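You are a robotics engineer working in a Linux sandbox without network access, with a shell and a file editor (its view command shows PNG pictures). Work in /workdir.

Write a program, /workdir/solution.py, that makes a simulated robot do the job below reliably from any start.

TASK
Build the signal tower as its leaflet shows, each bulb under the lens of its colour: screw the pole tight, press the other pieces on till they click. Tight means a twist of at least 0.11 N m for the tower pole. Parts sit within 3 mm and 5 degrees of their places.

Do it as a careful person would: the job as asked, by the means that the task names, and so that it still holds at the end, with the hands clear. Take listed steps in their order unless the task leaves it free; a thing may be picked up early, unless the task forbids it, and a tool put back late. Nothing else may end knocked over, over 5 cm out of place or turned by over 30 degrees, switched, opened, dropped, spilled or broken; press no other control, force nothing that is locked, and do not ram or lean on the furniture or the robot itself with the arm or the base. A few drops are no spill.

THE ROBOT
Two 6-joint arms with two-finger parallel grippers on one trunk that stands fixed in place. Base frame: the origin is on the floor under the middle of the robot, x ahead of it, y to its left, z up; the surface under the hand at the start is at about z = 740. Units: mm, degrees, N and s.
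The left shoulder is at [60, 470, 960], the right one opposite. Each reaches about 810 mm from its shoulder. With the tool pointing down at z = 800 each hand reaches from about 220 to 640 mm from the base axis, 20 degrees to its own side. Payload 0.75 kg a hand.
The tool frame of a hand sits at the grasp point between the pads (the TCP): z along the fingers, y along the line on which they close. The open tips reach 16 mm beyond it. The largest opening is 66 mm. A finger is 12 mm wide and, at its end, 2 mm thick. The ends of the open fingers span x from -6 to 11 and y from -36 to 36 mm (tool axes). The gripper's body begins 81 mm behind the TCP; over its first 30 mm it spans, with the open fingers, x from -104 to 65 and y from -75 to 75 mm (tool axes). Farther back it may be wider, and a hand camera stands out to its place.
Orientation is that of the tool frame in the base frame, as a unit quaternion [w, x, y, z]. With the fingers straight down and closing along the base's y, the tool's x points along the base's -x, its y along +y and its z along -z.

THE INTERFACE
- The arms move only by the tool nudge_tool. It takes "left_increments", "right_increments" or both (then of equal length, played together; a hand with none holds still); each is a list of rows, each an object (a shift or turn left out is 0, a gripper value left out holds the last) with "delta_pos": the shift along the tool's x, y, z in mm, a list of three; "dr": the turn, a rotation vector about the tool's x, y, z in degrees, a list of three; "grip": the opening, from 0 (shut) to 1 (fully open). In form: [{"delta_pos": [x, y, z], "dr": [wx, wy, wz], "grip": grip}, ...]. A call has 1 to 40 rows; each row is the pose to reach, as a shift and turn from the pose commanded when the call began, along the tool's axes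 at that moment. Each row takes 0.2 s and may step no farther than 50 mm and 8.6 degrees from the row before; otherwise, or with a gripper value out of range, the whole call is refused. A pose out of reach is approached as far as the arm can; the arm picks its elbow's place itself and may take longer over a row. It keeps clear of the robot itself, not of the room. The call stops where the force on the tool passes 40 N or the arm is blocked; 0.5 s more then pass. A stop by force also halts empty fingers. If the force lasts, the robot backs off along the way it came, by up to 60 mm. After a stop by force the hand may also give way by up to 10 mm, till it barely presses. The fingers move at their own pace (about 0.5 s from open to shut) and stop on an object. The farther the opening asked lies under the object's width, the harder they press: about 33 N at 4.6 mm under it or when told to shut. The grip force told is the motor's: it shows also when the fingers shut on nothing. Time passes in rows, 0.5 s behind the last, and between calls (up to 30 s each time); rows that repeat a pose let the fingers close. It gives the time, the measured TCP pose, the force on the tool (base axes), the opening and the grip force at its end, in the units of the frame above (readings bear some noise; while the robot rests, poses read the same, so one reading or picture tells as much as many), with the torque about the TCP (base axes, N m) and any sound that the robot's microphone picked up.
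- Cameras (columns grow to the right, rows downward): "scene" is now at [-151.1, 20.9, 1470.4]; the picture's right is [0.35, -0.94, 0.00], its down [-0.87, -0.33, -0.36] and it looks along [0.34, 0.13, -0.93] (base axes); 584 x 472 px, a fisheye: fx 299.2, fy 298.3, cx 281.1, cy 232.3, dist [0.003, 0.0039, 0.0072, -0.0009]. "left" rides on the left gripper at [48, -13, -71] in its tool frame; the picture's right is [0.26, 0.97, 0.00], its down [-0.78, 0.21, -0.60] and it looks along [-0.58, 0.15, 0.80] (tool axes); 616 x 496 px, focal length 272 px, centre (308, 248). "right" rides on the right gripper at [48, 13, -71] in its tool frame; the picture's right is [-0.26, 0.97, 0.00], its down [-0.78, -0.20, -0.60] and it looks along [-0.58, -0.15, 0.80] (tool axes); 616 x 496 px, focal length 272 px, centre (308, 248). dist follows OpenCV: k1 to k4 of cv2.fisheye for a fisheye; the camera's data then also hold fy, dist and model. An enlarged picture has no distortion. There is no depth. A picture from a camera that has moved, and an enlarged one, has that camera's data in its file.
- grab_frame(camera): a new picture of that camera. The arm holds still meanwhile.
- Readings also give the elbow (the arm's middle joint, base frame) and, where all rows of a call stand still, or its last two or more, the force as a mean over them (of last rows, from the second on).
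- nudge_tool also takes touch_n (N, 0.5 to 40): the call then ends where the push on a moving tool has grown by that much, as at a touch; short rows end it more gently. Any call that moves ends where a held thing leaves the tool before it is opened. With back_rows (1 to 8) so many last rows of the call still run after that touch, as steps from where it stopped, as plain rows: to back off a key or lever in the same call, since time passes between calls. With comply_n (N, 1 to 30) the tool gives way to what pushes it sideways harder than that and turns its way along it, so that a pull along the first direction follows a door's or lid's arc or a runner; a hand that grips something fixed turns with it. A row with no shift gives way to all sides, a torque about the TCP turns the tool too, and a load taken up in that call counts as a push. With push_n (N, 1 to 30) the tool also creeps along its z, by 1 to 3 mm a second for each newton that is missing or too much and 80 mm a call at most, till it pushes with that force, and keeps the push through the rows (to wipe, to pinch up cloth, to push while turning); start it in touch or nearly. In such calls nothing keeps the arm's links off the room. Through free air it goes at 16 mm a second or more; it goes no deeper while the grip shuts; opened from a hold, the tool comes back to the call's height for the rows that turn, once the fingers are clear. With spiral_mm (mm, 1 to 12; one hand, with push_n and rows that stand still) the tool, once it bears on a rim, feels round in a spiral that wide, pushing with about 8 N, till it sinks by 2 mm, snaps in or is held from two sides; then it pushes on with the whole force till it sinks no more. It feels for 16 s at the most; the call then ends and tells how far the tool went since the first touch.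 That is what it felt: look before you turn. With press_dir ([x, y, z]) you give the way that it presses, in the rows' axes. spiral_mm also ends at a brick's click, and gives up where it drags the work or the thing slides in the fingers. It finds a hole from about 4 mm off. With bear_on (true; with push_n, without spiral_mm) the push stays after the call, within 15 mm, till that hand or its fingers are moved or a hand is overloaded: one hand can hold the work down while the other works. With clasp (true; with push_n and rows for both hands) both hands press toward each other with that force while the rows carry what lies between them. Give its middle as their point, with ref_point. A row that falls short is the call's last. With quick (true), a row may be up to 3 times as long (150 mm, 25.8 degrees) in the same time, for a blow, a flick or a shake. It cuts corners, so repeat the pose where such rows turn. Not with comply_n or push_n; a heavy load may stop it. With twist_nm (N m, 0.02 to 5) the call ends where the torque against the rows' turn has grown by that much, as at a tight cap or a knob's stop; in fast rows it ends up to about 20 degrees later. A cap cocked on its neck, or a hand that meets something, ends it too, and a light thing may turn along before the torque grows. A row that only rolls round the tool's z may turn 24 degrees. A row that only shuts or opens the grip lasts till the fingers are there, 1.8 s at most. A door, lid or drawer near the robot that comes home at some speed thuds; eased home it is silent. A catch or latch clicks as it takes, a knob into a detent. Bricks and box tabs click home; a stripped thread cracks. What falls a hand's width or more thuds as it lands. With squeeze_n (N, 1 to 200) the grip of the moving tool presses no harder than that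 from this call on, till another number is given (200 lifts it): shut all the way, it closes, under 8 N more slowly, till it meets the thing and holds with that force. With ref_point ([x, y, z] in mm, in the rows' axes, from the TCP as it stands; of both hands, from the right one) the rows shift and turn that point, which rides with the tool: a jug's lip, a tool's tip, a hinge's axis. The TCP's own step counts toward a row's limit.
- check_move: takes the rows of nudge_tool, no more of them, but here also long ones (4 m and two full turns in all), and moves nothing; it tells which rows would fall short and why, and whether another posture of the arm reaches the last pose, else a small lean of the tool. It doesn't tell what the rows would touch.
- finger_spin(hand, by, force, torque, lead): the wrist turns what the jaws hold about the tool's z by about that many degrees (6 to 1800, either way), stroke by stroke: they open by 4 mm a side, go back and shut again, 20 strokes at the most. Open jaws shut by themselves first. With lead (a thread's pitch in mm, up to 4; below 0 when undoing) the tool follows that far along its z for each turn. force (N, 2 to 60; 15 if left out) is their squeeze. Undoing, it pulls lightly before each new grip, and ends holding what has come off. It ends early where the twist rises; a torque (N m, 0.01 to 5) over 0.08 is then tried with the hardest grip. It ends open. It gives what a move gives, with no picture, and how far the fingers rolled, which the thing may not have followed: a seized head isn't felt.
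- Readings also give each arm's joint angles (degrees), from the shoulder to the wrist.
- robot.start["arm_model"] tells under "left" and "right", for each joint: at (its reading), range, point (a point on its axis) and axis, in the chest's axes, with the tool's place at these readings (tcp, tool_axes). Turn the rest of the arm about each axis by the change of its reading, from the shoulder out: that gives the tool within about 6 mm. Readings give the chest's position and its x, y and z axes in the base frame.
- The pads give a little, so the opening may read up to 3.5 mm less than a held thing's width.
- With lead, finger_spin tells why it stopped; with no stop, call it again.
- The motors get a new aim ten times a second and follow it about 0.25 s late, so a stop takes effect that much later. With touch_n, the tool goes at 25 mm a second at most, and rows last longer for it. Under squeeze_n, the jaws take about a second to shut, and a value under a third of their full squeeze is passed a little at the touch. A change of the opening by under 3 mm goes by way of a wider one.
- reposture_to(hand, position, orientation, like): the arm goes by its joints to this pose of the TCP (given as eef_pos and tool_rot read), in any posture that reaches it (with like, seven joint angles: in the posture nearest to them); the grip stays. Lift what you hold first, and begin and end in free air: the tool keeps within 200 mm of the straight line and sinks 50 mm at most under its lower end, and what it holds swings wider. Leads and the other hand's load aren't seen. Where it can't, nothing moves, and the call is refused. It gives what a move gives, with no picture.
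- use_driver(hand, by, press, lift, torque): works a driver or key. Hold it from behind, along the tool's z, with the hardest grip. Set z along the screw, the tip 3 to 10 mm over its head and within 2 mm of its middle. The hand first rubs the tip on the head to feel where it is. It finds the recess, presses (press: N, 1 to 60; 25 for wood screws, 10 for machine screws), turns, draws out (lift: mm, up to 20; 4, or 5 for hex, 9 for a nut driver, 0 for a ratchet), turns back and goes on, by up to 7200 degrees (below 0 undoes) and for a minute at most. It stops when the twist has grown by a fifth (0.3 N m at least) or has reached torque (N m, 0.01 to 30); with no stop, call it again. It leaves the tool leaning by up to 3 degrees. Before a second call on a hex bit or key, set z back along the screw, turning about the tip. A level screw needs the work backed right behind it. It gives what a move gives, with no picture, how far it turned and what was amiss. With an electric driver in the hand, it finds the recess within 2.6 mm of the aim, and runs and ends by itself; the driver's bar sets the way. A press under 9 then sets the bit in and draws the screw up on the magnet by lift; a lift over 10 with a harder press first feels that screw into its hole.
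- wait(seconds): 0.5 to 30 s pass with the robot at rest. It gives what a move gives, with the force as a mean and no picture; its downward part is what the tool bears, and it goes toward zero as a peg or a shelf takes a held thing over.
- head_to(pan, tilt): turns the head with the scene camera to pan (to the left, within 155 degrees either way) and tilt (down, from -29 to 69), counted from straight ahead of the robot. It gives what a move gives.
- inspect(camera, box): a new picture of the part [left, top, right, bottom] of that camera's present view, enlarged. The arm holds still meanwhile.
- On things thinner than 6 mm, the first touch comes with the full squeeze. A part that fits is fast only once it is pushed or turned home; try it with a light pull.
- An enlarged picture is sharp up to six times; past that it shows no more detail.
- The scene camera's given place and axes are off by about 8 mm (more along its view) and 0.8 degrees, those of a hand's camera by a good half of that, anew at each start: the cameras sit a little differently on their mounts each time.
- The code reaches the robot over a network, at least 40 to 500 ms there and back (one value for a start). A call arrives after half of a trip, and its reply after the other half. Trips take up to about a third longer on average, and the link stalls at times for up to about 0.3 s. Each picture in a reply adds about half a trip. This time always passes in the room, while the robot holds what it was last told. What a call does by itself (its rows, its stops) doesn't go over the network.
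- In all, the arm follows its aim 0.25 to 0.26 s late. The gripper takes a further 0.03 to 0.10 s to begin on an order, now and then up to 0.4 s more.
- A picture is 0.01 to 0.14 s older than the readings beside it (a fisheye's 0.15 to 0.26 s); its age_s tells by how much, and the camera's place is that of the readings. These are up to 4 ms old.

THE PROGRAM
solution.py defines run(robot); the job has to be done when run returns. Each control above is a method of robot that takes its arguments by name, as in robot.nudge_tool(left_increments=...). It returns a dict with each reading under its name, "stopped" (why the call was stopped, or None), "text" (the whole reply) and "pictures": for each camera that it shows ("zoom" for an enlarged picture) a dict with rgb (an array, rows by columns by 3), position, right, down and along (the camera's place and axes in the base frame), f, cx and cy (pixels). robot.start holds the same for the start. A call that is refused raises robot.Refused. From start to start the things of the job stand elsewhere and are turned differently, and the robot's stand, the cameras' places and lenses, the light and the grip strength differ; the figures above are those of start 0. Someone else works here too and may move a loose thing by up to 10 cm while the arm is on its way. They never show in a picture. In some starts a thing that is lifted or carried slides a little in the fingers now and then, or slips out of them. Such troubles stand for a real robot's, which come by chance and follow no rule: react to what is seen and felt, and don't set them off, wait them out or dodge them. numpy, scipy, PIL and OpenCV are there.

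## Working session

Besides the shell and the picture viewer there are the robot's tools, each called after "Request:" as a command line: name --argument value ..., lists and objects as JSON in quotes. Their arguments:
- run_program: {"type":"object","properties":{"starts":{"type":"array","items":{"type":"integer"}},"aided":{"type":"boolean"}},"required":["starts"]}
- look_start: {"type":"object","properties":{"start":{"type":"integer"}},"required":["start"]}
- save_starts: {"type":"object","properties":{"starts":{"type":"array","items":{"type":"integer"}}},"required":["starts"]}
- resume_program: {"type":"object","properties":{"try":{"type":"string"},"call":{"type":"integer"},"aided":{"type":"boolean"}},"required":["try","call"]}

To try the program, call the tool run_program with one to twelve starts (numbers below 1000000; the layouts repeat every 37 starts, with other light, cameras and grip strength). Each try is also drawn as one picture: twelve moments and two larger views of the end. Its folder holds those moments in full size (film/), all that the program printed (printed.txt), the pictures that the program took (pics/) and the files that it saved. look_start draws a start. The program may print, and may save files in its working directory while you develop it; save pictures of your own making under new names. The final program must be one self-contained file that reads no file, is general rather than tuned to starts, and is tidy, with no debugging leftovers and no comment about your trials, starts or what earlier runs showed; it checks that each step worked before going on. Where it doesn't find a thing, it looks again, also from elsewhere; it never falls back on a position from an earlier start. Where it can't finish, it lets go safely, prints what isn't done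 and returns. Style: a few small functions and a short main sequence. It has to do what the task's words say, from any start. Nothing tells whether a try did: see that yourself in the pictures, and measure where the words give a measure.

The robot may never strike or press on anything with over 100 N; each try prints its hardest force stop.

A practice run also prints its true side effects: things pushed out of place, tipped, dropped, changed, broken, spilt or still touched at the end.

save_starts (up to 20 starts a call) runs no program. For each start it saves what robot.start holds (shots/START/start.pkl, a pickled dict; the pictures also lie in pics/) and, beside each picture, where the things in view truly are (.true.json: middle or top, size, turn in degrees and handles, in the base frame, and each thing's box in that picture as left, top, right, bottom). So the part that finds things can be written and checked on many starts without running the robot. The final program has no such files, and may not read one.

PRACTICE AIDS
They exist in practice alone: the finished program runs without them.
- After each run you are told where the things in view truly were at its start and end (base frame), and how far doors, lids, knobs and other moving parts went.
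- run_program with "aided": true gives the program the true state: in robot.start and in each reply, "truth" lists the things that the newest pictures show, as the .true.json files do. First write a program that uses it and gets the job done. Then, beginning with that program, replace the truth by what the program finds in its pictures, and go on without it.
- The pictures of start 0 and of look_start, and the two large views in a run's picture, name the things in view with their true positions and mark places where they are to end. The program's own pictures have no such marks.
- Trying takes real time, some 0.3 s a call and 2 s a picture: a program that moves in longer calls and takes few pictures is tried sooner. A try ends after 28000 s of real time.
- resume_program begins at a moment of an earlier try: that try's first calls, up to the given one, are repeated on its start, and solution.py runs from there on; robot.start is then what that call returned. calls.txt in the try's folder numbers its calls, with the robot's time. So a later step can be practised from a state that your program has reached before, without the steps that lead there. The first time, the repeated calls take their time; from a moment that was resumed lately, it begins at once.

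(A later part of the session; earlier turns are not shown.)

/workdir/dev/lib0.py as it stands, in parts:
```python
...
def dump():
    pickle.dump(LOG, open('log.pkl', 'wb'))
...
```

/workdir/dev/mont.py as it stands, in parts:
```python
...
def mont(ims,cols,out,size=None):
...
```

```bash
cd /workdir; cat dev/vis0.py; cat dev/act0.py; cat dev/e5.py; cat dev/mont.py
```

```text
def unit(v):
    return v / np.linalg.norm(v, axis=-1, keepdims=True)

class View:
    def __init__(self, pic, mount=None, opening=None):
        self.rgb, self.eye = pic['rgb'], np.array(pic['position'], float)
        self.axes = Rot.from_matrix(np.column_stack([pic['right'], pic['down'], pic['along']])).as_matrix()
        if mount is not None: self.eye, self.axes = mount
        self.hulls = finger_hulls(opening) if opening is not None else []
        self.bodies = []
        self.f, self.centre = pic['f'], np.array([pic['cx'], pic['cy']])
        smooth = cv2.GaussianBlur(self.rgb.astype(np.float32), (0, 0), 0.9)
        level = np.sqrt(cv2.GaussianBlur(smooth.mean(2), (0, 0), 3) / 100 + 0.1)[..., None]
        self.gx = cv2.Sobel(smooth, -1, 1, 0) / (8 * level)
        self.gy = cv2.Sobel(smooth, -1, 0, 1) / (8 * level)
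    def pixels(self, P):
        d = (P - self.eye) @ self.axes
        return self.centre + self.f * d[..., :2] / np.maximum(d[..., 2:], 1.0)
    def inside(self, uv, rim=3):
        return np.all((uv > rim) & (uv < np.array(self.rgb.shape[1::-1]) - 1 - rim), axis=-1)
    def hidden(self, P):
        out = np.zeros(len(P), bool)
        for planes in self.hulls:
            start, rate = planes[:, :3] @ self.eye + planes[:, 3] - 0.6, (P - self.eye) @ planes[:, :3].T
            t = -start / np.where(np.abs(rate) < 1e-9, 1e-9, rate)
            out |= np.where(rate < 0, t, 0).max(1) < np.where(rate >= 0, t, 1).min(1).clip(max=1)
        for shape, base, axis in self.bodies:
            out |= blocked(shape, base, axis, P, self.eye)
        return out
    def normals(self, P, T):
        uv = self.pixels(P); t = unit(self.pixels(P + 0.05 * T) - uv + 1e-12)
        return uv, np.stack([-t[:, 1], t[:, 0]], 1)
    def strength(self, uv, n, steps):
        at = (uv[:, None] + n[:, None] * steps[None, :, None]).astype(np.float32)
        gx, gy = (cv2.remap(g, at, None, cv2.INTER_LINEAR) for g in (self.gx, self.gy))
        nx, ny = n[:, 0, None, None], n[:, 1, None, None]
        across = np.linalg.norm(gx * nx + gy * ny, axis=2); along = np.linalg.norm(gy * nx - gx * ny, axis=2)
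        return np.maximum(across - along, 0)
    def edges(self, uv, n, reach):
        """offset of the best edge across each point, and its strength"""
        steps = np.arange(-np.ceil(2.5 * reach + 1), np.ceil(2.5 * reach + 1) + 0.1, 0.5)
        g = self.strength(uv, n, steps)
        a, b, c = g[:, :-2], g[:, 1:-1], g[:, 2:]
        worth = np.where((b >= a) & (b > c), b / (b + 4), 0)
        k = np.argmax(worth * np.exp(-0.5 * (steps[1:-1] / reach) ** 2), axis=1); i = np.arange(len(uv))
        a, b, c = a[i, k], b[i, k], c[i, k]
        return steps[1:-1][k] + 0.25 * np.clip((a - c) / np.minimum(a - 2 * b + c, -1e-6), -1, 1), worth[i, k]

def across(axis, towards):
    u = towards - axis * (towards @ axis); u = unit(u + 1e-9)
    return u, np.cross(axis, u)

def blocked(shape, base, axis, P, eye):
    """which points lie hidden behind this body"""
    ray = P[:, None] + unit(eye - P)[:, None] * np.geomspace(0.7, 130, 44)[None, :, None] - base
    z = ray @ axis; r = np.sqrt(np.maximum((ray ** 2).sum(2) - z ** 2, 0))
    prof = np.array(shape['profile'], float)
    solid = (z > prof[0, 1] + 0.1) & (z < prof[-1, 1] - 0.1) & (r < np.interp(z + 0.0, prof[:, 1], prof[:, 0]) - 0.12) & (r > shape.get('bore', -1) + 0.1)
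    return solid.any(1)

def outline(shape, base, axis, eye, step=1.5):
    u, v = across(axis, eye - base); h, rho = (eye - base) @ axis, (eye - base) @ u
    P, T = [], []
    for r, z in shape['rings']:
        t = np.linspace(0, 2 * np.pi, int(max(8, 2 * np.pi * r / step)), endpoint=False)[:, None]
        P.append(base + z * axis + r * (np.cos(t) * u + np.sin(t) * v)); T.append(np.cos(t) * v - np.sin(t) * u)
    prof = shape['profile']
    for (r0, z0), (r1, z1) in zip(prof, prof[1:]):
        if z1 - z0 < 1.5: continue
        c = (r0 + (r1 - r0) / (z1 - z0) * (h - z0)) / rho
        if abs(c) >= 1: continue
        n = int(max(1, (z1 - z0) / step)); s = ((np.arange(n) + 0.5) / n)[:, None]
        for side in (1, -1):
            out = c * u + side * np.sqrt(1 - c * c) * v; d = (z1 - z0) * axis + (r1 - r0) * out
            P.append(base + z0 * axis + r0 * out + s * d); T.append(np.tile(unit(d), (n, 1)))
    P, T = np.vstack(P), np.vstack(T)
    keep = ~blocked(shape, base, axis, P, eye)
    return P[keep], T[keep]

def fit(view, shape, base, axis, shift_sd=10, tilt_sd=4, reaches=(4, 3, 2, 1.5, 1, 1, 1), step=1.5, prior=None):
    base0, axis0 = prior or (base, axis)
    mid = shape['profile'][-1][1] / 2
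    for reach in reaches:
        P, T = outline(shape, base, axis, view.eye, step)
        uv, n = view.normals(P, T); ok = view.inside(uv) & ~view.hidden(P); P, uv, n = P[ok], uv[ok], n[ok]
        d, w = view.edges(uv, n, reach)
        u, v = across(axis, view.eye - base); arm = P - (base + mid * axis)
        moves = [np.broadcast_to(e, P.shape) for e in np.eye(3)] + [np.cross(e, arm) * np.radians(1) for e in (u, v)]
        J = np.stack([((view.pixels(P + 0.01 * m) - uv) * n).sum(1) / 0.01 for m in moves], 1)
        off = np.degrees(np.cross(axis, axis0))
        pull = np.r_[base0 + mid * axis0 - base - mid * axis, off @ u, off @ v]
        stiff = np.diag(1 / np.r_[[shift_sd] * 3, [tilt_sd] * 2] ** 2)
        x = np.zeros(5)
        for _ in range(4):
            ww = 0.15 * w / (1 + ((d - J @ x) / (0.7 * reach)) ** 2) ** 2 / reach ** 2
            H = J.T @ (J * ww[:, None]) + stiff
            x = np.linalg.solve(H, J.T @ (ww * d) + stiff @ pull)
        centre = base + mid * axis + x[:3]
        axis = rotvec(np.radians(x[3] * u + x[4] * v)) @ axis; base = centre - mid * axis
    return base, axis, np.mean(w * np.exp(-0.5 * (d / 1.0) ** 2)), np.sqrt(np.diag(np.linalg.inv(H)))

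def draw(view, items, scale=1, gamma=0.7):
    im = (255 * (view.rgb[..., ::-1] / 255.) ** gamma).astype(np.uint8)
    im = cv2.resize(im, None, fx=scale, fy=scale, interpolation=cv2.INTER_CUBIC)
    for P, col in items:
        for u, v in (view.pixels(P) + 0.5) * scale - 0.5:
            if abs(u) < 5000 and abs(v) < 5000: cv2.circle(im, (int(u * 16), int(v * 16)), 10, col, -1, cv2.LINE_AA, 4)
    return im

from scipy.spatial import ConvexHull
TIP_NEAR, TIP_FAR = np.array([9.75, 0.35, 16.6]), np.array([-0.2, 0, 15.6])
BACK_NEAR, BACK_FAR = np.array([15.4, 16, -15]), np.array([-17, 4.65, -30])
FINGER = [np.array([TIP_NEAR, TIP_FAR, [9.75, 2, 16], [0, 2, 16], [20, 29, -41], [20, 5.8, -41], [-28, 7.7, -60], [-28, 30, -60], [20, 7.7, -60]]),
          np.array([[x, y, z] for y in (6, 36) for x, z in ((20, -41), (29, -44), (32, -52), (30, -62), (0, -62))])]
def finger_hulls(opening):
    return [ConvexHull((pts + [0, opening / 2, 0]) * [1, side, 1]).equations for side in (1, -1) for pts in FINGER]
def finger_edges(opening):
    P, T = [], []
    for side in (1, -1):
        for a, b, n in ((TIP_NEAR, BACK_NEAR, 24), (TIP_NEAR, TIP_FAR, 8), (TIP_FAR, BACK_FAR, 30)):
            P.append((a + np.linspace(0.12, 0.9, n)[:, None] * (b - a) + [0, opening / 2, 0]) * [1, side, 1])
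            T.append(np.tile(unit(b - a) * [1, side, 1], (n, 1)))
    return np.vstack(P), np.vstack(T)
def nominal_mount(h):
    s = 1 if h == 'right' else -1
    al = unit(np.array([-.577, -.153*s, .802])); ri = np.array([-.256*s, .967, 0]); ri = unit(ri - al*(ri @ al))
    return np.array([48, 12.8*s, -71.]), np.column_stack([ri, np.cross(al, ri), al])
def calibrate(shots, mount):
    eye, axes = mount
    views = [(View(pic, mount), *finger_edges(w)) for pic, w in shots]
    G = np.stack(np.meshgrid(*[np.arange(-12, 12.1, 1.5)] * 3), -1).reshape(-1, 3); sc = 0
    for V, P, T in views:
        n = V.normals(P, T)[1]; gray = cv2.GaussianBlur(V.rgb.astype(np.float32).mean(2), (0, 0), 3)
        q = V.pixels(P[None] - G[:, None])
        a, b = (cv2.remap(gray, (q + s * n).astype(np.float32), None, 1, borderMode=cv2.BORDER_REPLICATE) for s in (4, -4))
        sc = sc + np.minimum(np.abs(a - b), 60).mean(1)
    eye = eye + G[sc.argmax()]; turn = np.zeros(3)
    for reach in (6, 4, 3, 2, 1.5, 1, 1):
        J, D, W = [], [], []
        for V, P, T in views:
            V.eye, V.axes = eye, rotvec(np.radians(turn)) @ axes
            uv, n = V.normals(P, T); d, w = V.edges(uv, n, reach)
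            moves = [-np.broadcast_to(e, P.shape) for e in np.eye(3)] + [-np.cross(e, P - eye) * np.radians(1) for e in np.eye(3)]
            J.append(np.stack([((V.pixels(P + 0.01 * m) - uv) * n).sum(1) / 0.01 for m in moves], 1)); D.append(d); W.append(w ** 3)
        J, D, W = np.vstack(J), np.concatenate(D), np.concatenate(W); x = np.zeros(6)
        stiff = np.diag([0, 0, 0, 5, 5, 5.])
        for _ in range(4):
            ww = W / (1 + ((D - J @ x) / reach) ** 2) / reach ** 2
            x = np.linalg.solve(J.T @ (J * ww[:, None]) + stiff, J.T @ (ww * D) - stiff @ np.r_[0, 0, 0, turn])
        eye, turn = eye + x[:3], turn + x[3:]
    return (eye, rotvec(np.radians(turn)) @ axes), np.mean(np.abs(D) < 0.8)

def edge_maps(view):
    if not hasattr(view, 'maps'):
        view.maps = []
        for a in np.arange(8) * np.pi / 8:
            c, s = np.cos(a), np.sin(a)
            g = np.linalg.norm(view.gx * c + view.gy * s, axis=2) - np.linalg.norm(view.gy * c - view.gx * s, axis=2)
            g = np.maximum(g, 0).astype(np.float32); g = cv2.dilate(g / (g + 4), np.ones((3, 3)))
            view.maps.append(cv2.GaussianBlur(g, (0, 0), 1.2)[::2, ::2])
    return view.maps

def locate(view, shape, base, axis, spread=30, deep=15, tries=4, tilt_sd=3):
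    maps = edge_maps(view); found = []
    mid = base + axis * shape['profile'][-1][1] / 2; ray = unit(mid - view.eye); depth = (mid - view.eye) @ view.axes[:, 2]
    k = int(spread * view.f / depth / 2) + 1; H, W = maps[0].shape
    pad = [np.pad(m, 2 * k, constant_values=0.1) for m in maps]
    for dz in np.linspace(-deep, deep, 2 * int(np.ceil(deep / (0.05 * depth))) + 1):
        b = base + dz * ray; P, T = outline(shape, b, axis, view.eye, 2.0); keep = ~view.hidden(P); uv, n = view.normals(P[keep], T[keep])
        bins = np.round(np.arctan2(n[:, 1], n[:, 0]) * 8 / np.pi).astype(int) % 8
        total = np.zeros((2 * k + 1, 2 * k + 1), np.float32)
        for (u, v), o in zip(np.round(uv / 2).astype(int), bins):
            if -k <= u < W + k and -k <= v < H + k: total += pad[o][v + k:v + 3 * k + 1, u + k:u + 3 * k + 1]
        total /= len(uv)
        for v, u in np.argwhere(total == cv2.dilate(total, np.ones((5, 5)))):
            found.append((total[v, u], b + view.axes[:, :2] @ [u - k, v - k] * 2 * (depth + dz) / view.f))
    found.sort(key=lambda f: -f[0]); picked = []
    for sc, b in found:
        if len(picked) < tries and all(np.linalg.norm(b - o) > 3 for o in picked): picked.append(b)
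    return max((fit(view, shape, b, axis, 10, tilt_sd) for b in picked), key=lambda r: r[2])

def stack(h, base=25):
    return dict(profile=[(base, 0), (25, 25 - base), (25, h), (21, h + .01), (21, h + 4.5), (20.2, h + 5.5), (3.4, h + 5.51), (3.4, h + 13)][(base == 25):], rings=[(base, 0), (25, h), (20.2, h + 5.5), (3, h + 13)])
SHAPES = dict(
    foot=dict(profile=[(50, 0), (50, 11), (49, 12), (13, 12.01), (13, 22), (5.5, 22.01), (5.5, 36)], rings=[(50, 0), (49.6, 11.6), (5, 36)]),
    collar=dict(profile=[(28, 0), (28, 10), (23.5, 15)], rings=[(28, 0), (28, 10), (23.5, 15), (16, 15)], bore=16),
    pole=dict(profile=[(12.5, 0), (12.5, 63.3), (11.8, 64)], rings=[(12.5, 0), (12.2, 63.7), (6.5, 64)]),
    housing=stack(37.5, 22), lens=stack(42),
    buzzer=dict(profile=[(25, 0), (25, 26.5), (21, 26.51), (21, 32)], rings=[(25, 0), (25, 26.5), (20.6, 31.8)]),
    cover=dict(profile=[(25, 0), (25, 11), (18, 14), (1, 16)], rings=[(25, 0), (25, 11)]),
    bulb=dict(profile=[(9, 0), (9, 10), (8.4, 10.01), (8.4, 23), (7, 26), (3, 28)], rings=[(9, 0), (9, 10), (8.2, 23.5)]))
PAD = np.array([4.5, 0, 8.0])
HG = dict(lens=27, housing=24, buzzer=17, bulb=19, pole=45, collar=12, cover=12)
def align(a, b):
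    c = np.cross(a, b); s = np.linalg.norm(c)
    return rotvec(c / max(s, 1e-9) * np.arctan2(s, a @ b))
class Hand(Arm):
    def __init__(s, robot, h):
        super().__init__(robot, h); s.chain = Chain(robot, h)
        s.mount, q = calibrate([(robot.start['pictures'][h], s.w)], nominal_mount(h)); s.E = np.eye(3)
        print(h, 'mount', q)
    def look(s, tag, box=None):
        pic, truth = snap(s.robot, s.h, tag, [s], box); LOG[-1]['mount'] = s.mount; s.truth = truth
        return View(pic, s.mount, s.w)
    def settle(s, p, R, tol=1.0, n=6):
        s.to(p + (s.cp - s.p) * 0, R)
        for _ in range(n):
            if np.linalg.norm(p - s.p) < tol: break
            J = s.chain.fk(s.q[K6])[2]
            need = np.linalg.solve(J, gap(p, R, s.p, s.R)); e = np.linalg.solve(J, gap(s.cp, s.cR, s.p, s.R))
            dq = need.copy()
            if need[1] > 0.08: dq[1] += max(0, 0.4 - e[1])
            elif need[1] < -0.08: dq[1] += min(0, -1.0 - e[1])
            d = J @ dq; s.rows([(s.cp + d[:3], rotvec(np.radians(d[3:])) @ s.cR)])
    def repost(s, p, R):
        q = Rot.from_matrix(R).as_quat()
        r = s.robot.reposture_to(hand=s.h, position=[float(v) for v in p], orientation=[float(v) for v in q[[3, 0, 1, 2]]])
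        s.take(r); s.cp, s.cR = np.array(p, float), R
def pick(A, name, xy, lean, squeeze=None):
    kind = name.split()[-1]; S = SHAPES[kind]; base = np.r_[xy[:2], 740.]
    hd = heading(A.h, base); Rg = tool_R(hd, lean)
    grasp = base + UP * HG[kind] - Rg @ PAD
    A.to(np.r_[grasp[:2], max(A.cp[2], 900)], Rg, grip=1); A.to(grasp + UP * 70, Rg)
    b, a = A.R.T @ (base - A.p), A.R.T @ UP
    for k, lift in enumerate((30, 6, 0)):
        V = A.look(f'{name} pick{k}')
        b, a, sc, sd = locate(V, S, b, a, *((30, 15) if k == 0 else (6, 6)))
        E = align(A.R @ a, UP); Rt = E @ A.R
        bw = A.p + Rt @ b
        A.settle(bw + UP * (HG[kind] + lift) - Rg @ PAD, E.T @ Rg, tol=1.5 if lift else 1.0, n=5 if k else 0)
        b, a = (E @ A.R).T @ (bw - A.p), (E @ A.R).T @ UP
        print(name, k, 'score', round(sc, 2), 'E', Rot.from_matrix(E).as_rotvec(degrees=True).round(1), 'base', bw.round(1), 'pad off', (b + a * HG[kind] - PAD).round(1))
    A.to(A.cp, grip=0, hold=3, **({'squeeze_n': squeeze} if squeeze else {})); A.show('shut')
    A.to(A.cp + UP * 100)
    V = A.look(f'{name} held'); b2, a2, sc, sd = locate(V, S, b, a, 5, 5)
    print('held', sc.round(2), (b2 - b).round(1), np.degrees(np.cross(a, a2)).round(1), A.truth.get(name))
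    A.held = (b2, a2); return grasp, Rg
def run(robot):
    L, R = Hand(robot, 'left'), Hand(robot, 'right')
    T = {t['name']: np.array(t['centre']) for t in robot.start['truth']}
    robot.head_to(pan=0, tilt=55)
    L.to([300, 400, 1050], tool_R(-20, 20)); R.to([300, -400, 1050], tool_R(20, 20))
    for name in ['red lens', 'green bulb', 'foot collar', 'tower pole', 'tower buzzer', 'terminal housing', 'top cover']:
        A, B = (R, L) if T[name][1] < 0 else (L, R); s = 1 if A is R else -1
        grasp, Rg = pick(A, name, T[name], 25)
        back = A.cp.copy(), A.cR.copy()
        p = np.array([380, -40 * s, 1000.]); hd = heading(A.h, p)
        A.to(np.r_[A.cp[:2], 1000]); A.to(p, tool_R(hd, 25))
        for lean, ohd, olean in ((25, -45, 54), (95, -100, 56)):
            A.to(p, tool_R(hd, lean))
            c = A.p + A.R @ (A.held[0] + A.held[1] * (SHAPES[name.split()[-1]]['profile'][-1][1] / 2 if lean == 25 else 0))
            Ro = tool_R(ohd * s, olean); d = Ro @ B.mount[1] @ unit(np.array([0, -0.25, 1]))
            B.repost(c - d * 175 - Ro @ B.mount[0], Ro)
            V = B.look(name + ' show'); u, v = V.pixels(B.R.T @ (c - B.p)); k = 50 if 'bulb' in name else 80
            B.look(name + ' show zoom', [u - k, v - k, u + k, v + k])
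        B.repost(np.array([300, 400 * s, 1050]), tool_R(-20 * s, 20))
        A.to(p, tool_R(hd, 25)); A.to(np.r_[back[0][:2], 1000], back[1]); A.to(back[0] - UP * 75)
        A.to(A.cp - UP * 45, touch_n=6); A.show('down'); A.to(A.cp, grip=1, hold=2); A.to(A.cp + UP * 100)
        A.to([300, -400 * s, 1050], tool_R(20 * s, 20))
        dump()
import sys,cv2,glob,numpy as np
def mont(ims,cols,out,size=None):
    H=size or max(i.shape[0] for i in ims); W=size or max(i.shape[1] for i in ims)
    if size:
        ims=[cv2.resize(i,None,fx=size/max(i.shape[:2]),fy=size/max(i.shape[:2]),interpolation=cv2.INTER_AREA) for i in ims]
        H=max(i.shape[0] for i in ims); W=max(i.shape[1] for i in ims)
    rows=(len(ims)+cols-1)//cols
    M=np.zeros((rows*H,cols*W,3),np.uint8)
    for k,i in enumerate(ims):
        M[k//cols*H:k//cols*H+i.shape[0],k%cols*W:k%cols*W+i.shape[1]]=i
    cv2.imwrite(out,M)
if __name__=='__main__':
    fs=sys.argv[3:]
    ims=[]
    for f in fs:
        im=cv2.imread(f); cv2.putText(im,f.split('/')[-1][:-4],(4,18),0,0.6,(0,255,255),2); ims.append(im)
    mont(ims,int(sys.argv[1]),'/workdir/pics/a.png',int(sys.argv[2]) or None)
```

```bash
cd /workdir; ls start0/pics runs/009_start0 runs/009_start0/pics runs/006_start0/pics; cat runs/009_start0/calls.txt | cut -c1-200 | head -40
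```

```text
runs/006_start0/pics:
000_left.json
000_left.png
000_right.json
000_right.png
000_scene.json
000_scene.png
005_scene.json
005_scene.png
006_zoom.json
006_zoom.png
007_zoom.json
007_zoom.png
008_zoom.json
008_zoom.png
009_zoom.json
009_zoom.png
010_zoom.json
010_zoom.png
011_zoom.json
011_zoom.png
012_zoom.json
012_zoom.png
013_zoom.json
013_zoom.png
017_right.json
017_right.png
019_right.json
019_right.png
020_zoom.json
020_zoom.png
025_right.json
025_right.png
027_right.json
027_right.png
028_zoom.json
028_zoom.png
033_right.json
033_right.png
035_right.json
035_right.png
036_zoom.json
036_zoom.png
041_right.json
041_right.png
043_right.json
043_right.png
044_zoom.json
044_zoom.png
049_right.json
049_right.png
051_right.json
051_right.png
052_zoom.json
052_zoom.png
057_right.json
057_right.png
059_right.json
059_right.png
060_zoom.json
060_zoom.png
066_left.json
066_left.png
069_left.json
069_left.png
070_zoom.json
070_zoom.png
074_left.json
074_left.png
077_left.json
077_left.png
078_zoom.json
078_zoom.png
082_left.json
082_left.png
085_left.json
085_left.png
086_zoom.json
086_zoom.png
090_left.json
090_left.png
093_left.json
093_left.png
094_zoom.json
094_zoom.png

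runs/009_start0:
calls.txt
film
film.png
pics
printed.txt
solution.py

runs/009_start0/pics:
000_left.json
000_left.png
000_right.json
000_right.png
000_scene.json
000_scene.png
007_right.json
007_right.png
010_right.json
010_right.png
018_right.json
018_right.png
028_right.json
028_right.png
035_left.json
035_left.png
036_zoom.json
036_zoom.png
039_left.json
039_left.png
040_zoom.json
040_zoom.png

start0/pics:
000_left.json
000_left.png
000_right.json
000_right.png
000_scene.json
000_scene.png
1 1.6 s head_to
2 4.0 s nudge_tool
3 6.1 s nudge_tool
4 7.5 s nudge_tool
5 9.4 s nudge_tool
6 9.6 s grab_frame
7 11.6 s nudge_tool
8 11.8 s grab_frame
9 13.2 s nudge_tool
10 14.2 s nudge_tool
11 15.0 s nudge_tool
12 15.8 s nudge_tool
13 16.7 s nudge_tool
14 17.5 s nudge_tool
15 17.6 s grab_frame
16 19.2 s nudge_tool
17 20.1 s nudge_tool
18 21.0 s nudge_tool
19 21.9 s nudge_tool
20 22.7 s nudge_tool
21 23.6 s nudge_tool
22 25.4 s nudge_tool
23 26.4 s nudge_tool
24 26.5 s grab_frame
25 28.0 s nudge_tool
26 30.7 s nudge_tool
27 31.5 s nudge_tool
28 35.2 s reposture_to
29 35.3 s grab_frame
30 35.5 s inspect
31 37.1 s nudge_tool
32 38.6 s reposture_to
33 38.8 s grab_frame
34 39.0 s inspect
```

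View /workdir/start0/pics/000_scene.png

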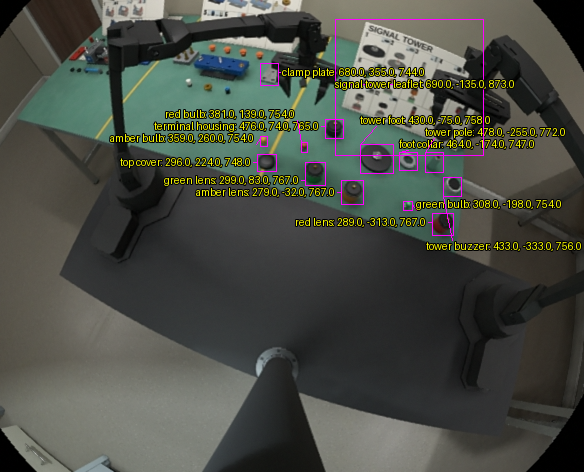

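```bash
cd /workdir; python3 dev/mont.py 4 400 runs/006_start0/pics/0{06,07,08,09,10,11,12,13}_zoom.png; cp pics/a.png pics/b.png;  python3 dev/mont.py 4 400 runs/006_start0/pics/0{20,28,36,44,52,60,70,78,86,94}_zoom.png
```

```text
(no output)
```

View /workdir/pics/b.png

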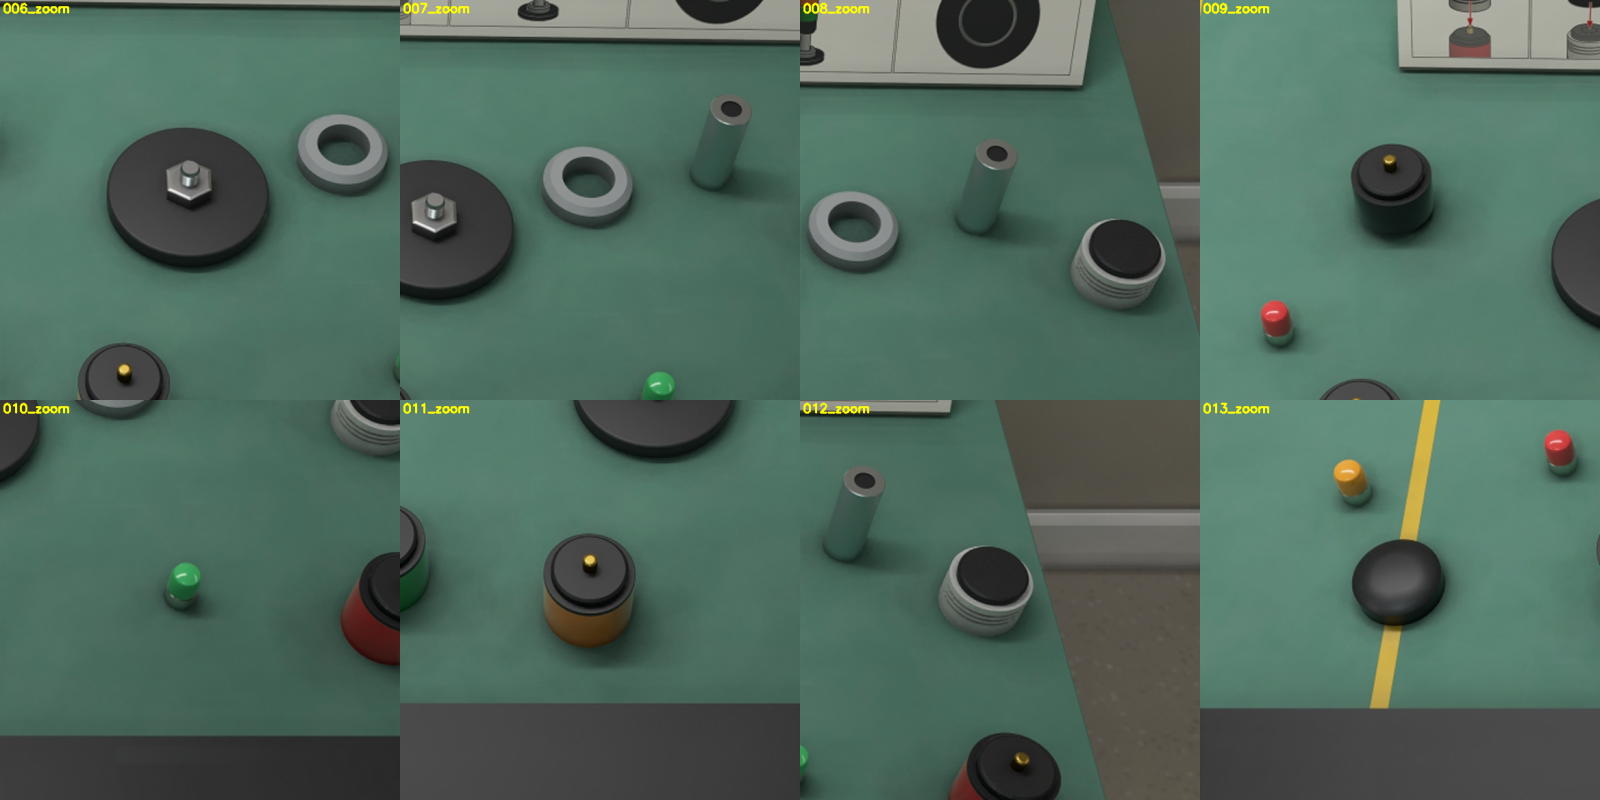

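View /workdir/pics/a.png

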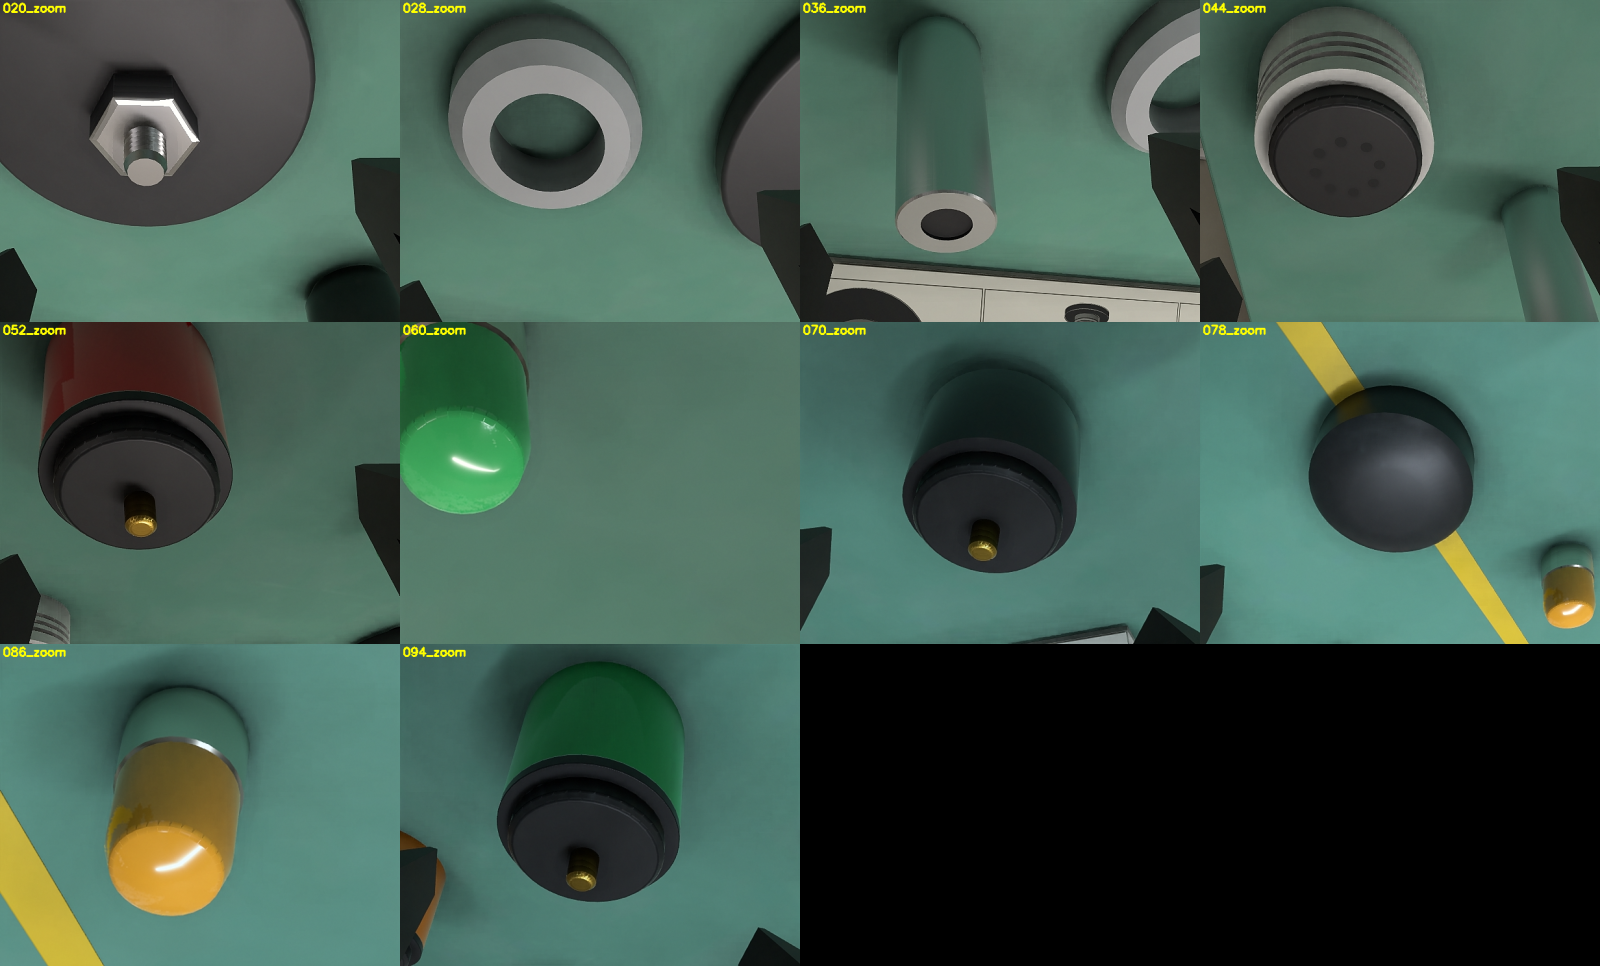

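```bash
cd /workdir; cat > /tmp/k.py <<'E'
import pickle,numpy as np
np.set_printoptions(suppress=True,precision=2,linewidth=200)
for s in (0,5,20):
    st=pickle.load(open(f'shots/{s}/start.pkl','rb'))
    m=st['arm_model']['right']
    if s==0:
        for k,v in m.items(): print(k,np.array(v))
    print(st['chest position'],st['chest axes'],st['left_eef_pos'],st['right_eef_pos'], m['point'][1], st['head pan, tilt'])
L1,L2,L3=305.8,300,199.7
def wp(r,z,lean):
    l=np.radians(lean); a,b=r-L3*np.sin(l),z-960+L3*np.cos(l); d=np.hypot(a,b)
    if d>L1+L2-3: return None
    fore=np.arctan2(b,a)-np.arccos((d*d+L2*L2-L1*L1)/(2*d*L2))
    return round(90-lean+np.degrees(fore)),round(d)
for z in (760,850,950,1050):
  print('z',z)
  for lean in (-10,0,10,20,30,40,50):
    print(lean,[wp(r,z,lean) for r in (220,300,400,500,550,600,650,700)])
E
python3 /tmp/k.py; cat runs/009_start0/printed.txt | tail -30 | cut -c1-250
```

```text
at [50.09  6.25  0.   77.55  0.07 96.67 50.01]
range [[-175.  175.]
 [-104.   70.]
 [   0.    0.]
 [   2.  178.]
 [-175.  175.]
 [-105.  126.]
 [-175.  175.]]
point [[  60.  -470.   -48.1]
 [  60.  -470.     0. ]
 [  60.  -470.     0. ]
 [ 118.9 -399.5  291.7]
 [ 246.5 -247.   313.3]
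 [ 310.3 -170.8  324.1]
 [ 309.6 -171.3  219.4]]
axis [[ 0.    0.    1.  ]
 [-0.77  0.64  0.  ]
 [ 0.    0.    0.  ]
 [-0.77  0.64  0.  ]
 [ 0.64  0.76  0.11]
 [-0.77  0.64  0.  ]
 [-0.01 -0.01 -1.  ]]
slides [False False False False False False False]
tcp [ 309.1 -171.8  124.4]
tool_axes [[-1.   -0.    0.01]
 [-0.    1.   -0.01]
 [-0.01 -0.01 -1.  ]]
[-0.1, -0.2, 960.1] [[1.0, 0.0, 0.0], [0.0, 1.0, 0.0], [0.0, 0.0, 1.0]] [387.1, 157.7, 953.2] [309.2, -172.0, 1084.4] [60.0, -470.0, 0.0] [20.5, 68.8]
[0.1, -0.0, 960.0] [[1.0, 0.0, 0.0], [0.0, 1.0, 0.0], [0.0, 0.0, 1.0]] [359.0, 320.8, 1068.9] [353.4, -23.2, 981.2] [60.0, -470.0, 0.0] [-17.8, 65.3]
[0.1, 0.1, 960.0] [[1.0, 0.0, 0.0], [0.0, 1.0, 0.0], [0.0, 0.0, 1.0]] [340.0, 98.4, 987.8] [450.5, -374.9, 990.8] [60.0, -470.0, 0.0] [-24.6, 68.8]
z 760
-10 [(33, 255), (42, 335), (55, 435), (71, 535), (84, 585), None, None, None]
0 [(20, 220), (29, 300), (41, 400), (55, 500), (65, 550), (82, 600), None, None]
10 [(5, 185), (14, 265), (26, 365), (39, 465), (48, 515), (58, 565), None, None]
20 [(-12, 152), (-2, 232), (10, 332), (23, 432), (31, 482), (40, 532), (52, 582), None]
30 [(-34, 123), (-20, 202), (-6, 301), (7, 401), (14, 451), (22, 501), (32, 551), (50, 601)]
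40 [(-61, 103), (-40, 178), (-24, 276), (-10, 375), (-2, 424), (5, 474), (14, 524), (26, 574)]
50 [(-91, 98), (-62, 164), (-42, 257), (-27, 354), (-19, 403), (-11, 453), (-3, 502), (8, 552)]
z 850
-10 [(54, 269), (59, 346), (68, 443), (82, 542), (96, 591), None, None, None]
0 [(44, 238), (47, 313), (55, 410), (67, 508), (76, 557), None, None, None]
10 [(33, 205), (34, 279), (41, 375), (51, 473), (59, 523), (69, 572), None, None]
20 [(22, 170), (21, 244), (27, 341), (36, 439), (42, 488), (51, 537), (63, 587), None]
30 [(8, 136), (6, 210), (11, 307), (20, 405), (26, 455), (33, 504), (42, 554), None]
40 [(-9, 101), (-11, 177), (-5, 275), (4, 374), (10, 424), (16, 474), (24, 523), (35, 573)]
50 [(-33, 69), (-31, 148), (-23, 248), (-13, 348), (-7, 397), (-1, 447), (7, 497), (16, 547)]
z 950
-10 [(77, 316), (78, 383), (84, 473), (98, 566), None, None, None, None]
0 [(68, 290), (67, 355), (72, 443), (82, 535), (93, 582), None, None, None]
10 [(60, 263), (57, 324), (59, 410), (67, 501), (74, 548), (88, 595), None, None]
20 [(51, 234), (45, 292), (46, 376), (52, 467), (58, 513), (66, 561), None, None]
30 [(42, 202), (33, 258), (32, 342), (37, 432), (42, 479), (48, 526), (58, 574), None]
40 [(32, 170), (20, 223), (17, 307), (22, 398), (26, 445), (31, 493), (38, 541), (50, 589)]
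50 [(21, 136), (5, 189), (1, 274), (5, 367), (9, 414), (14, 462), (21, 511), (29, 560)]
z 1050
-10 [(97, 383), (97, 441), (102, 521), None, None, None, None, None]
0 [(89, 364), (87, 417), (90, 494), (102, 578), None, None, None, None]
10 [(81, 341), (77, 391), (78, 464), (86, 547), (96, 590), None, None, None]
20 [(72, 316), (66, 362), (65, 433), (70, 513), (76, 556), (89, 600), None, None]
30 [(63, 289), (55, 330), (52, 399), (55, 479), (59, 521), (66, 565), None, None]
40 [(54, 260), (43, 297), (38, 364), (40, 444), (43, 487), (48, 531), (57, 575), None]
50 [(44, 228), (31, 263), (24, 330), (24, 410), (27, 453), (31, 498), (37, 543), (48, 589)]
left mount 0.9838709677419355
right mount 0.9758064516129032
red lens 0 score 0.63 E [-0.7 -0.1  0. ] base [ 286.9 -323.5  737.7] pad off [23.9 -4.6 37.2]
red lens 1 score 0.67 E [-0.8  0.5  0. ] base [ 288.7 -323.   739.1] pad off [17.6 -3.7 32.8]
red lens 2 score 0.63 E [-1.3  0.9  0. ] base [ 289.3 -322.2  739.7] pad off [14.9 -2.7 31.8]
shut right t 25.4 p [ 289.3 -318.5  810.5] err [ -3.9  20.3 215.8] [-4.5  3.8 -0.8] F [-2.7 -1.9  1.3] T [-0.01 -0.23 -0.14] w 6.1 33.0 q [ 33.   -0.5 154.4  45.6   0.8 -46.6]  
held 0.63 [-0.   2.7 -0.7] [ 0.4  0.1 -0.2] {'name': 'red lens', 'centre': [287.0, -311.0, 768.0], 'size': [50.0, 50.0, 55.0], 'yaw': 14.0, 'tilt': 1, 'foot_top_z': [740.0, 796.0]}
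Traceback (most recent call last):
  File "solution.py", line 332, in run
    B.repost(np.array([300, 400 * s, 1050]), tool_R(-20 * s, 20))
    ~~~~~~~~^^^^^^^^^^^^^^^^^^^^^^^^^^^^^^^^^^^^^^^^^^^^^^^^^^^^^
  File "solution.py", line 293, in repost
    r = s.robot.reposture_to(hand=s.h, position=[float(v) for v in p], orientation=[float(v) for v in q[[3, 0, 1, 2]]])
Refused: it found no way there; nothing moved
```

```bash
cd /workdir; cat > /tmp/lay.py <<'E'
import json,glob,numpy as np,cv2,pickle
ims=[]
for s in range(37):
    T={}
    for f in glob.glob(f'shots/{s}/pics/*.true.json'):
        d=json.load(open(f))
        d=d if isinstance(d,list) else d.get('things',d)
        for t in d: T[t['name']]=t
    pickle.dump(T,open(f'shots/{s}/T.pkl','wb'))
    im=np.full((300,400,3),255,np.uint8); k=0.36
    px=lambda p:(int(200-p[1]*k),int(300-(p[0]-30)*k))
    for sh in ((60,470),(60,-470)): cv2.circle(im,px(sh),int(510*k),(200,200,200),1); cv2.circle(im,px(sh),int(650*k),(230,200,200),1)
    for n,t in T.items():
        c=t['centre']
        if 'leaflet' in n:
            cv2.rectangle(im,px((c[0]-96,c[1]-210)),px((c[0]+96,c[1]+210)),(120,120,120),1)
        else:
            col=(0,160,0) if 'green' in n else (0,160,255) if 'amber' in n else (0,0,255) if 'red' in n else (0,0,0) if n in('tower foot','terminal housing','top cover') else (150,150,150) if n in ('foot collar','tower pole','tower buzzer') else (255,0,255)
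            cv2.circle(im,px(c),int(t['size'][0]/2*k),col,-1)
    cv2.putText(im,str(s),(4,18),0,.6,(0,0,0),2); cv2.rectangle(im,(0,0),(399,299),(0,0,0),1)
    ims.append(im)
import sys; sys.path.insert(0,'dev'); from mont import mont
mont(ims[:20],5,'pics/a.png')
E
python3 /tmp/lay.py
```

```text
(no output)
```

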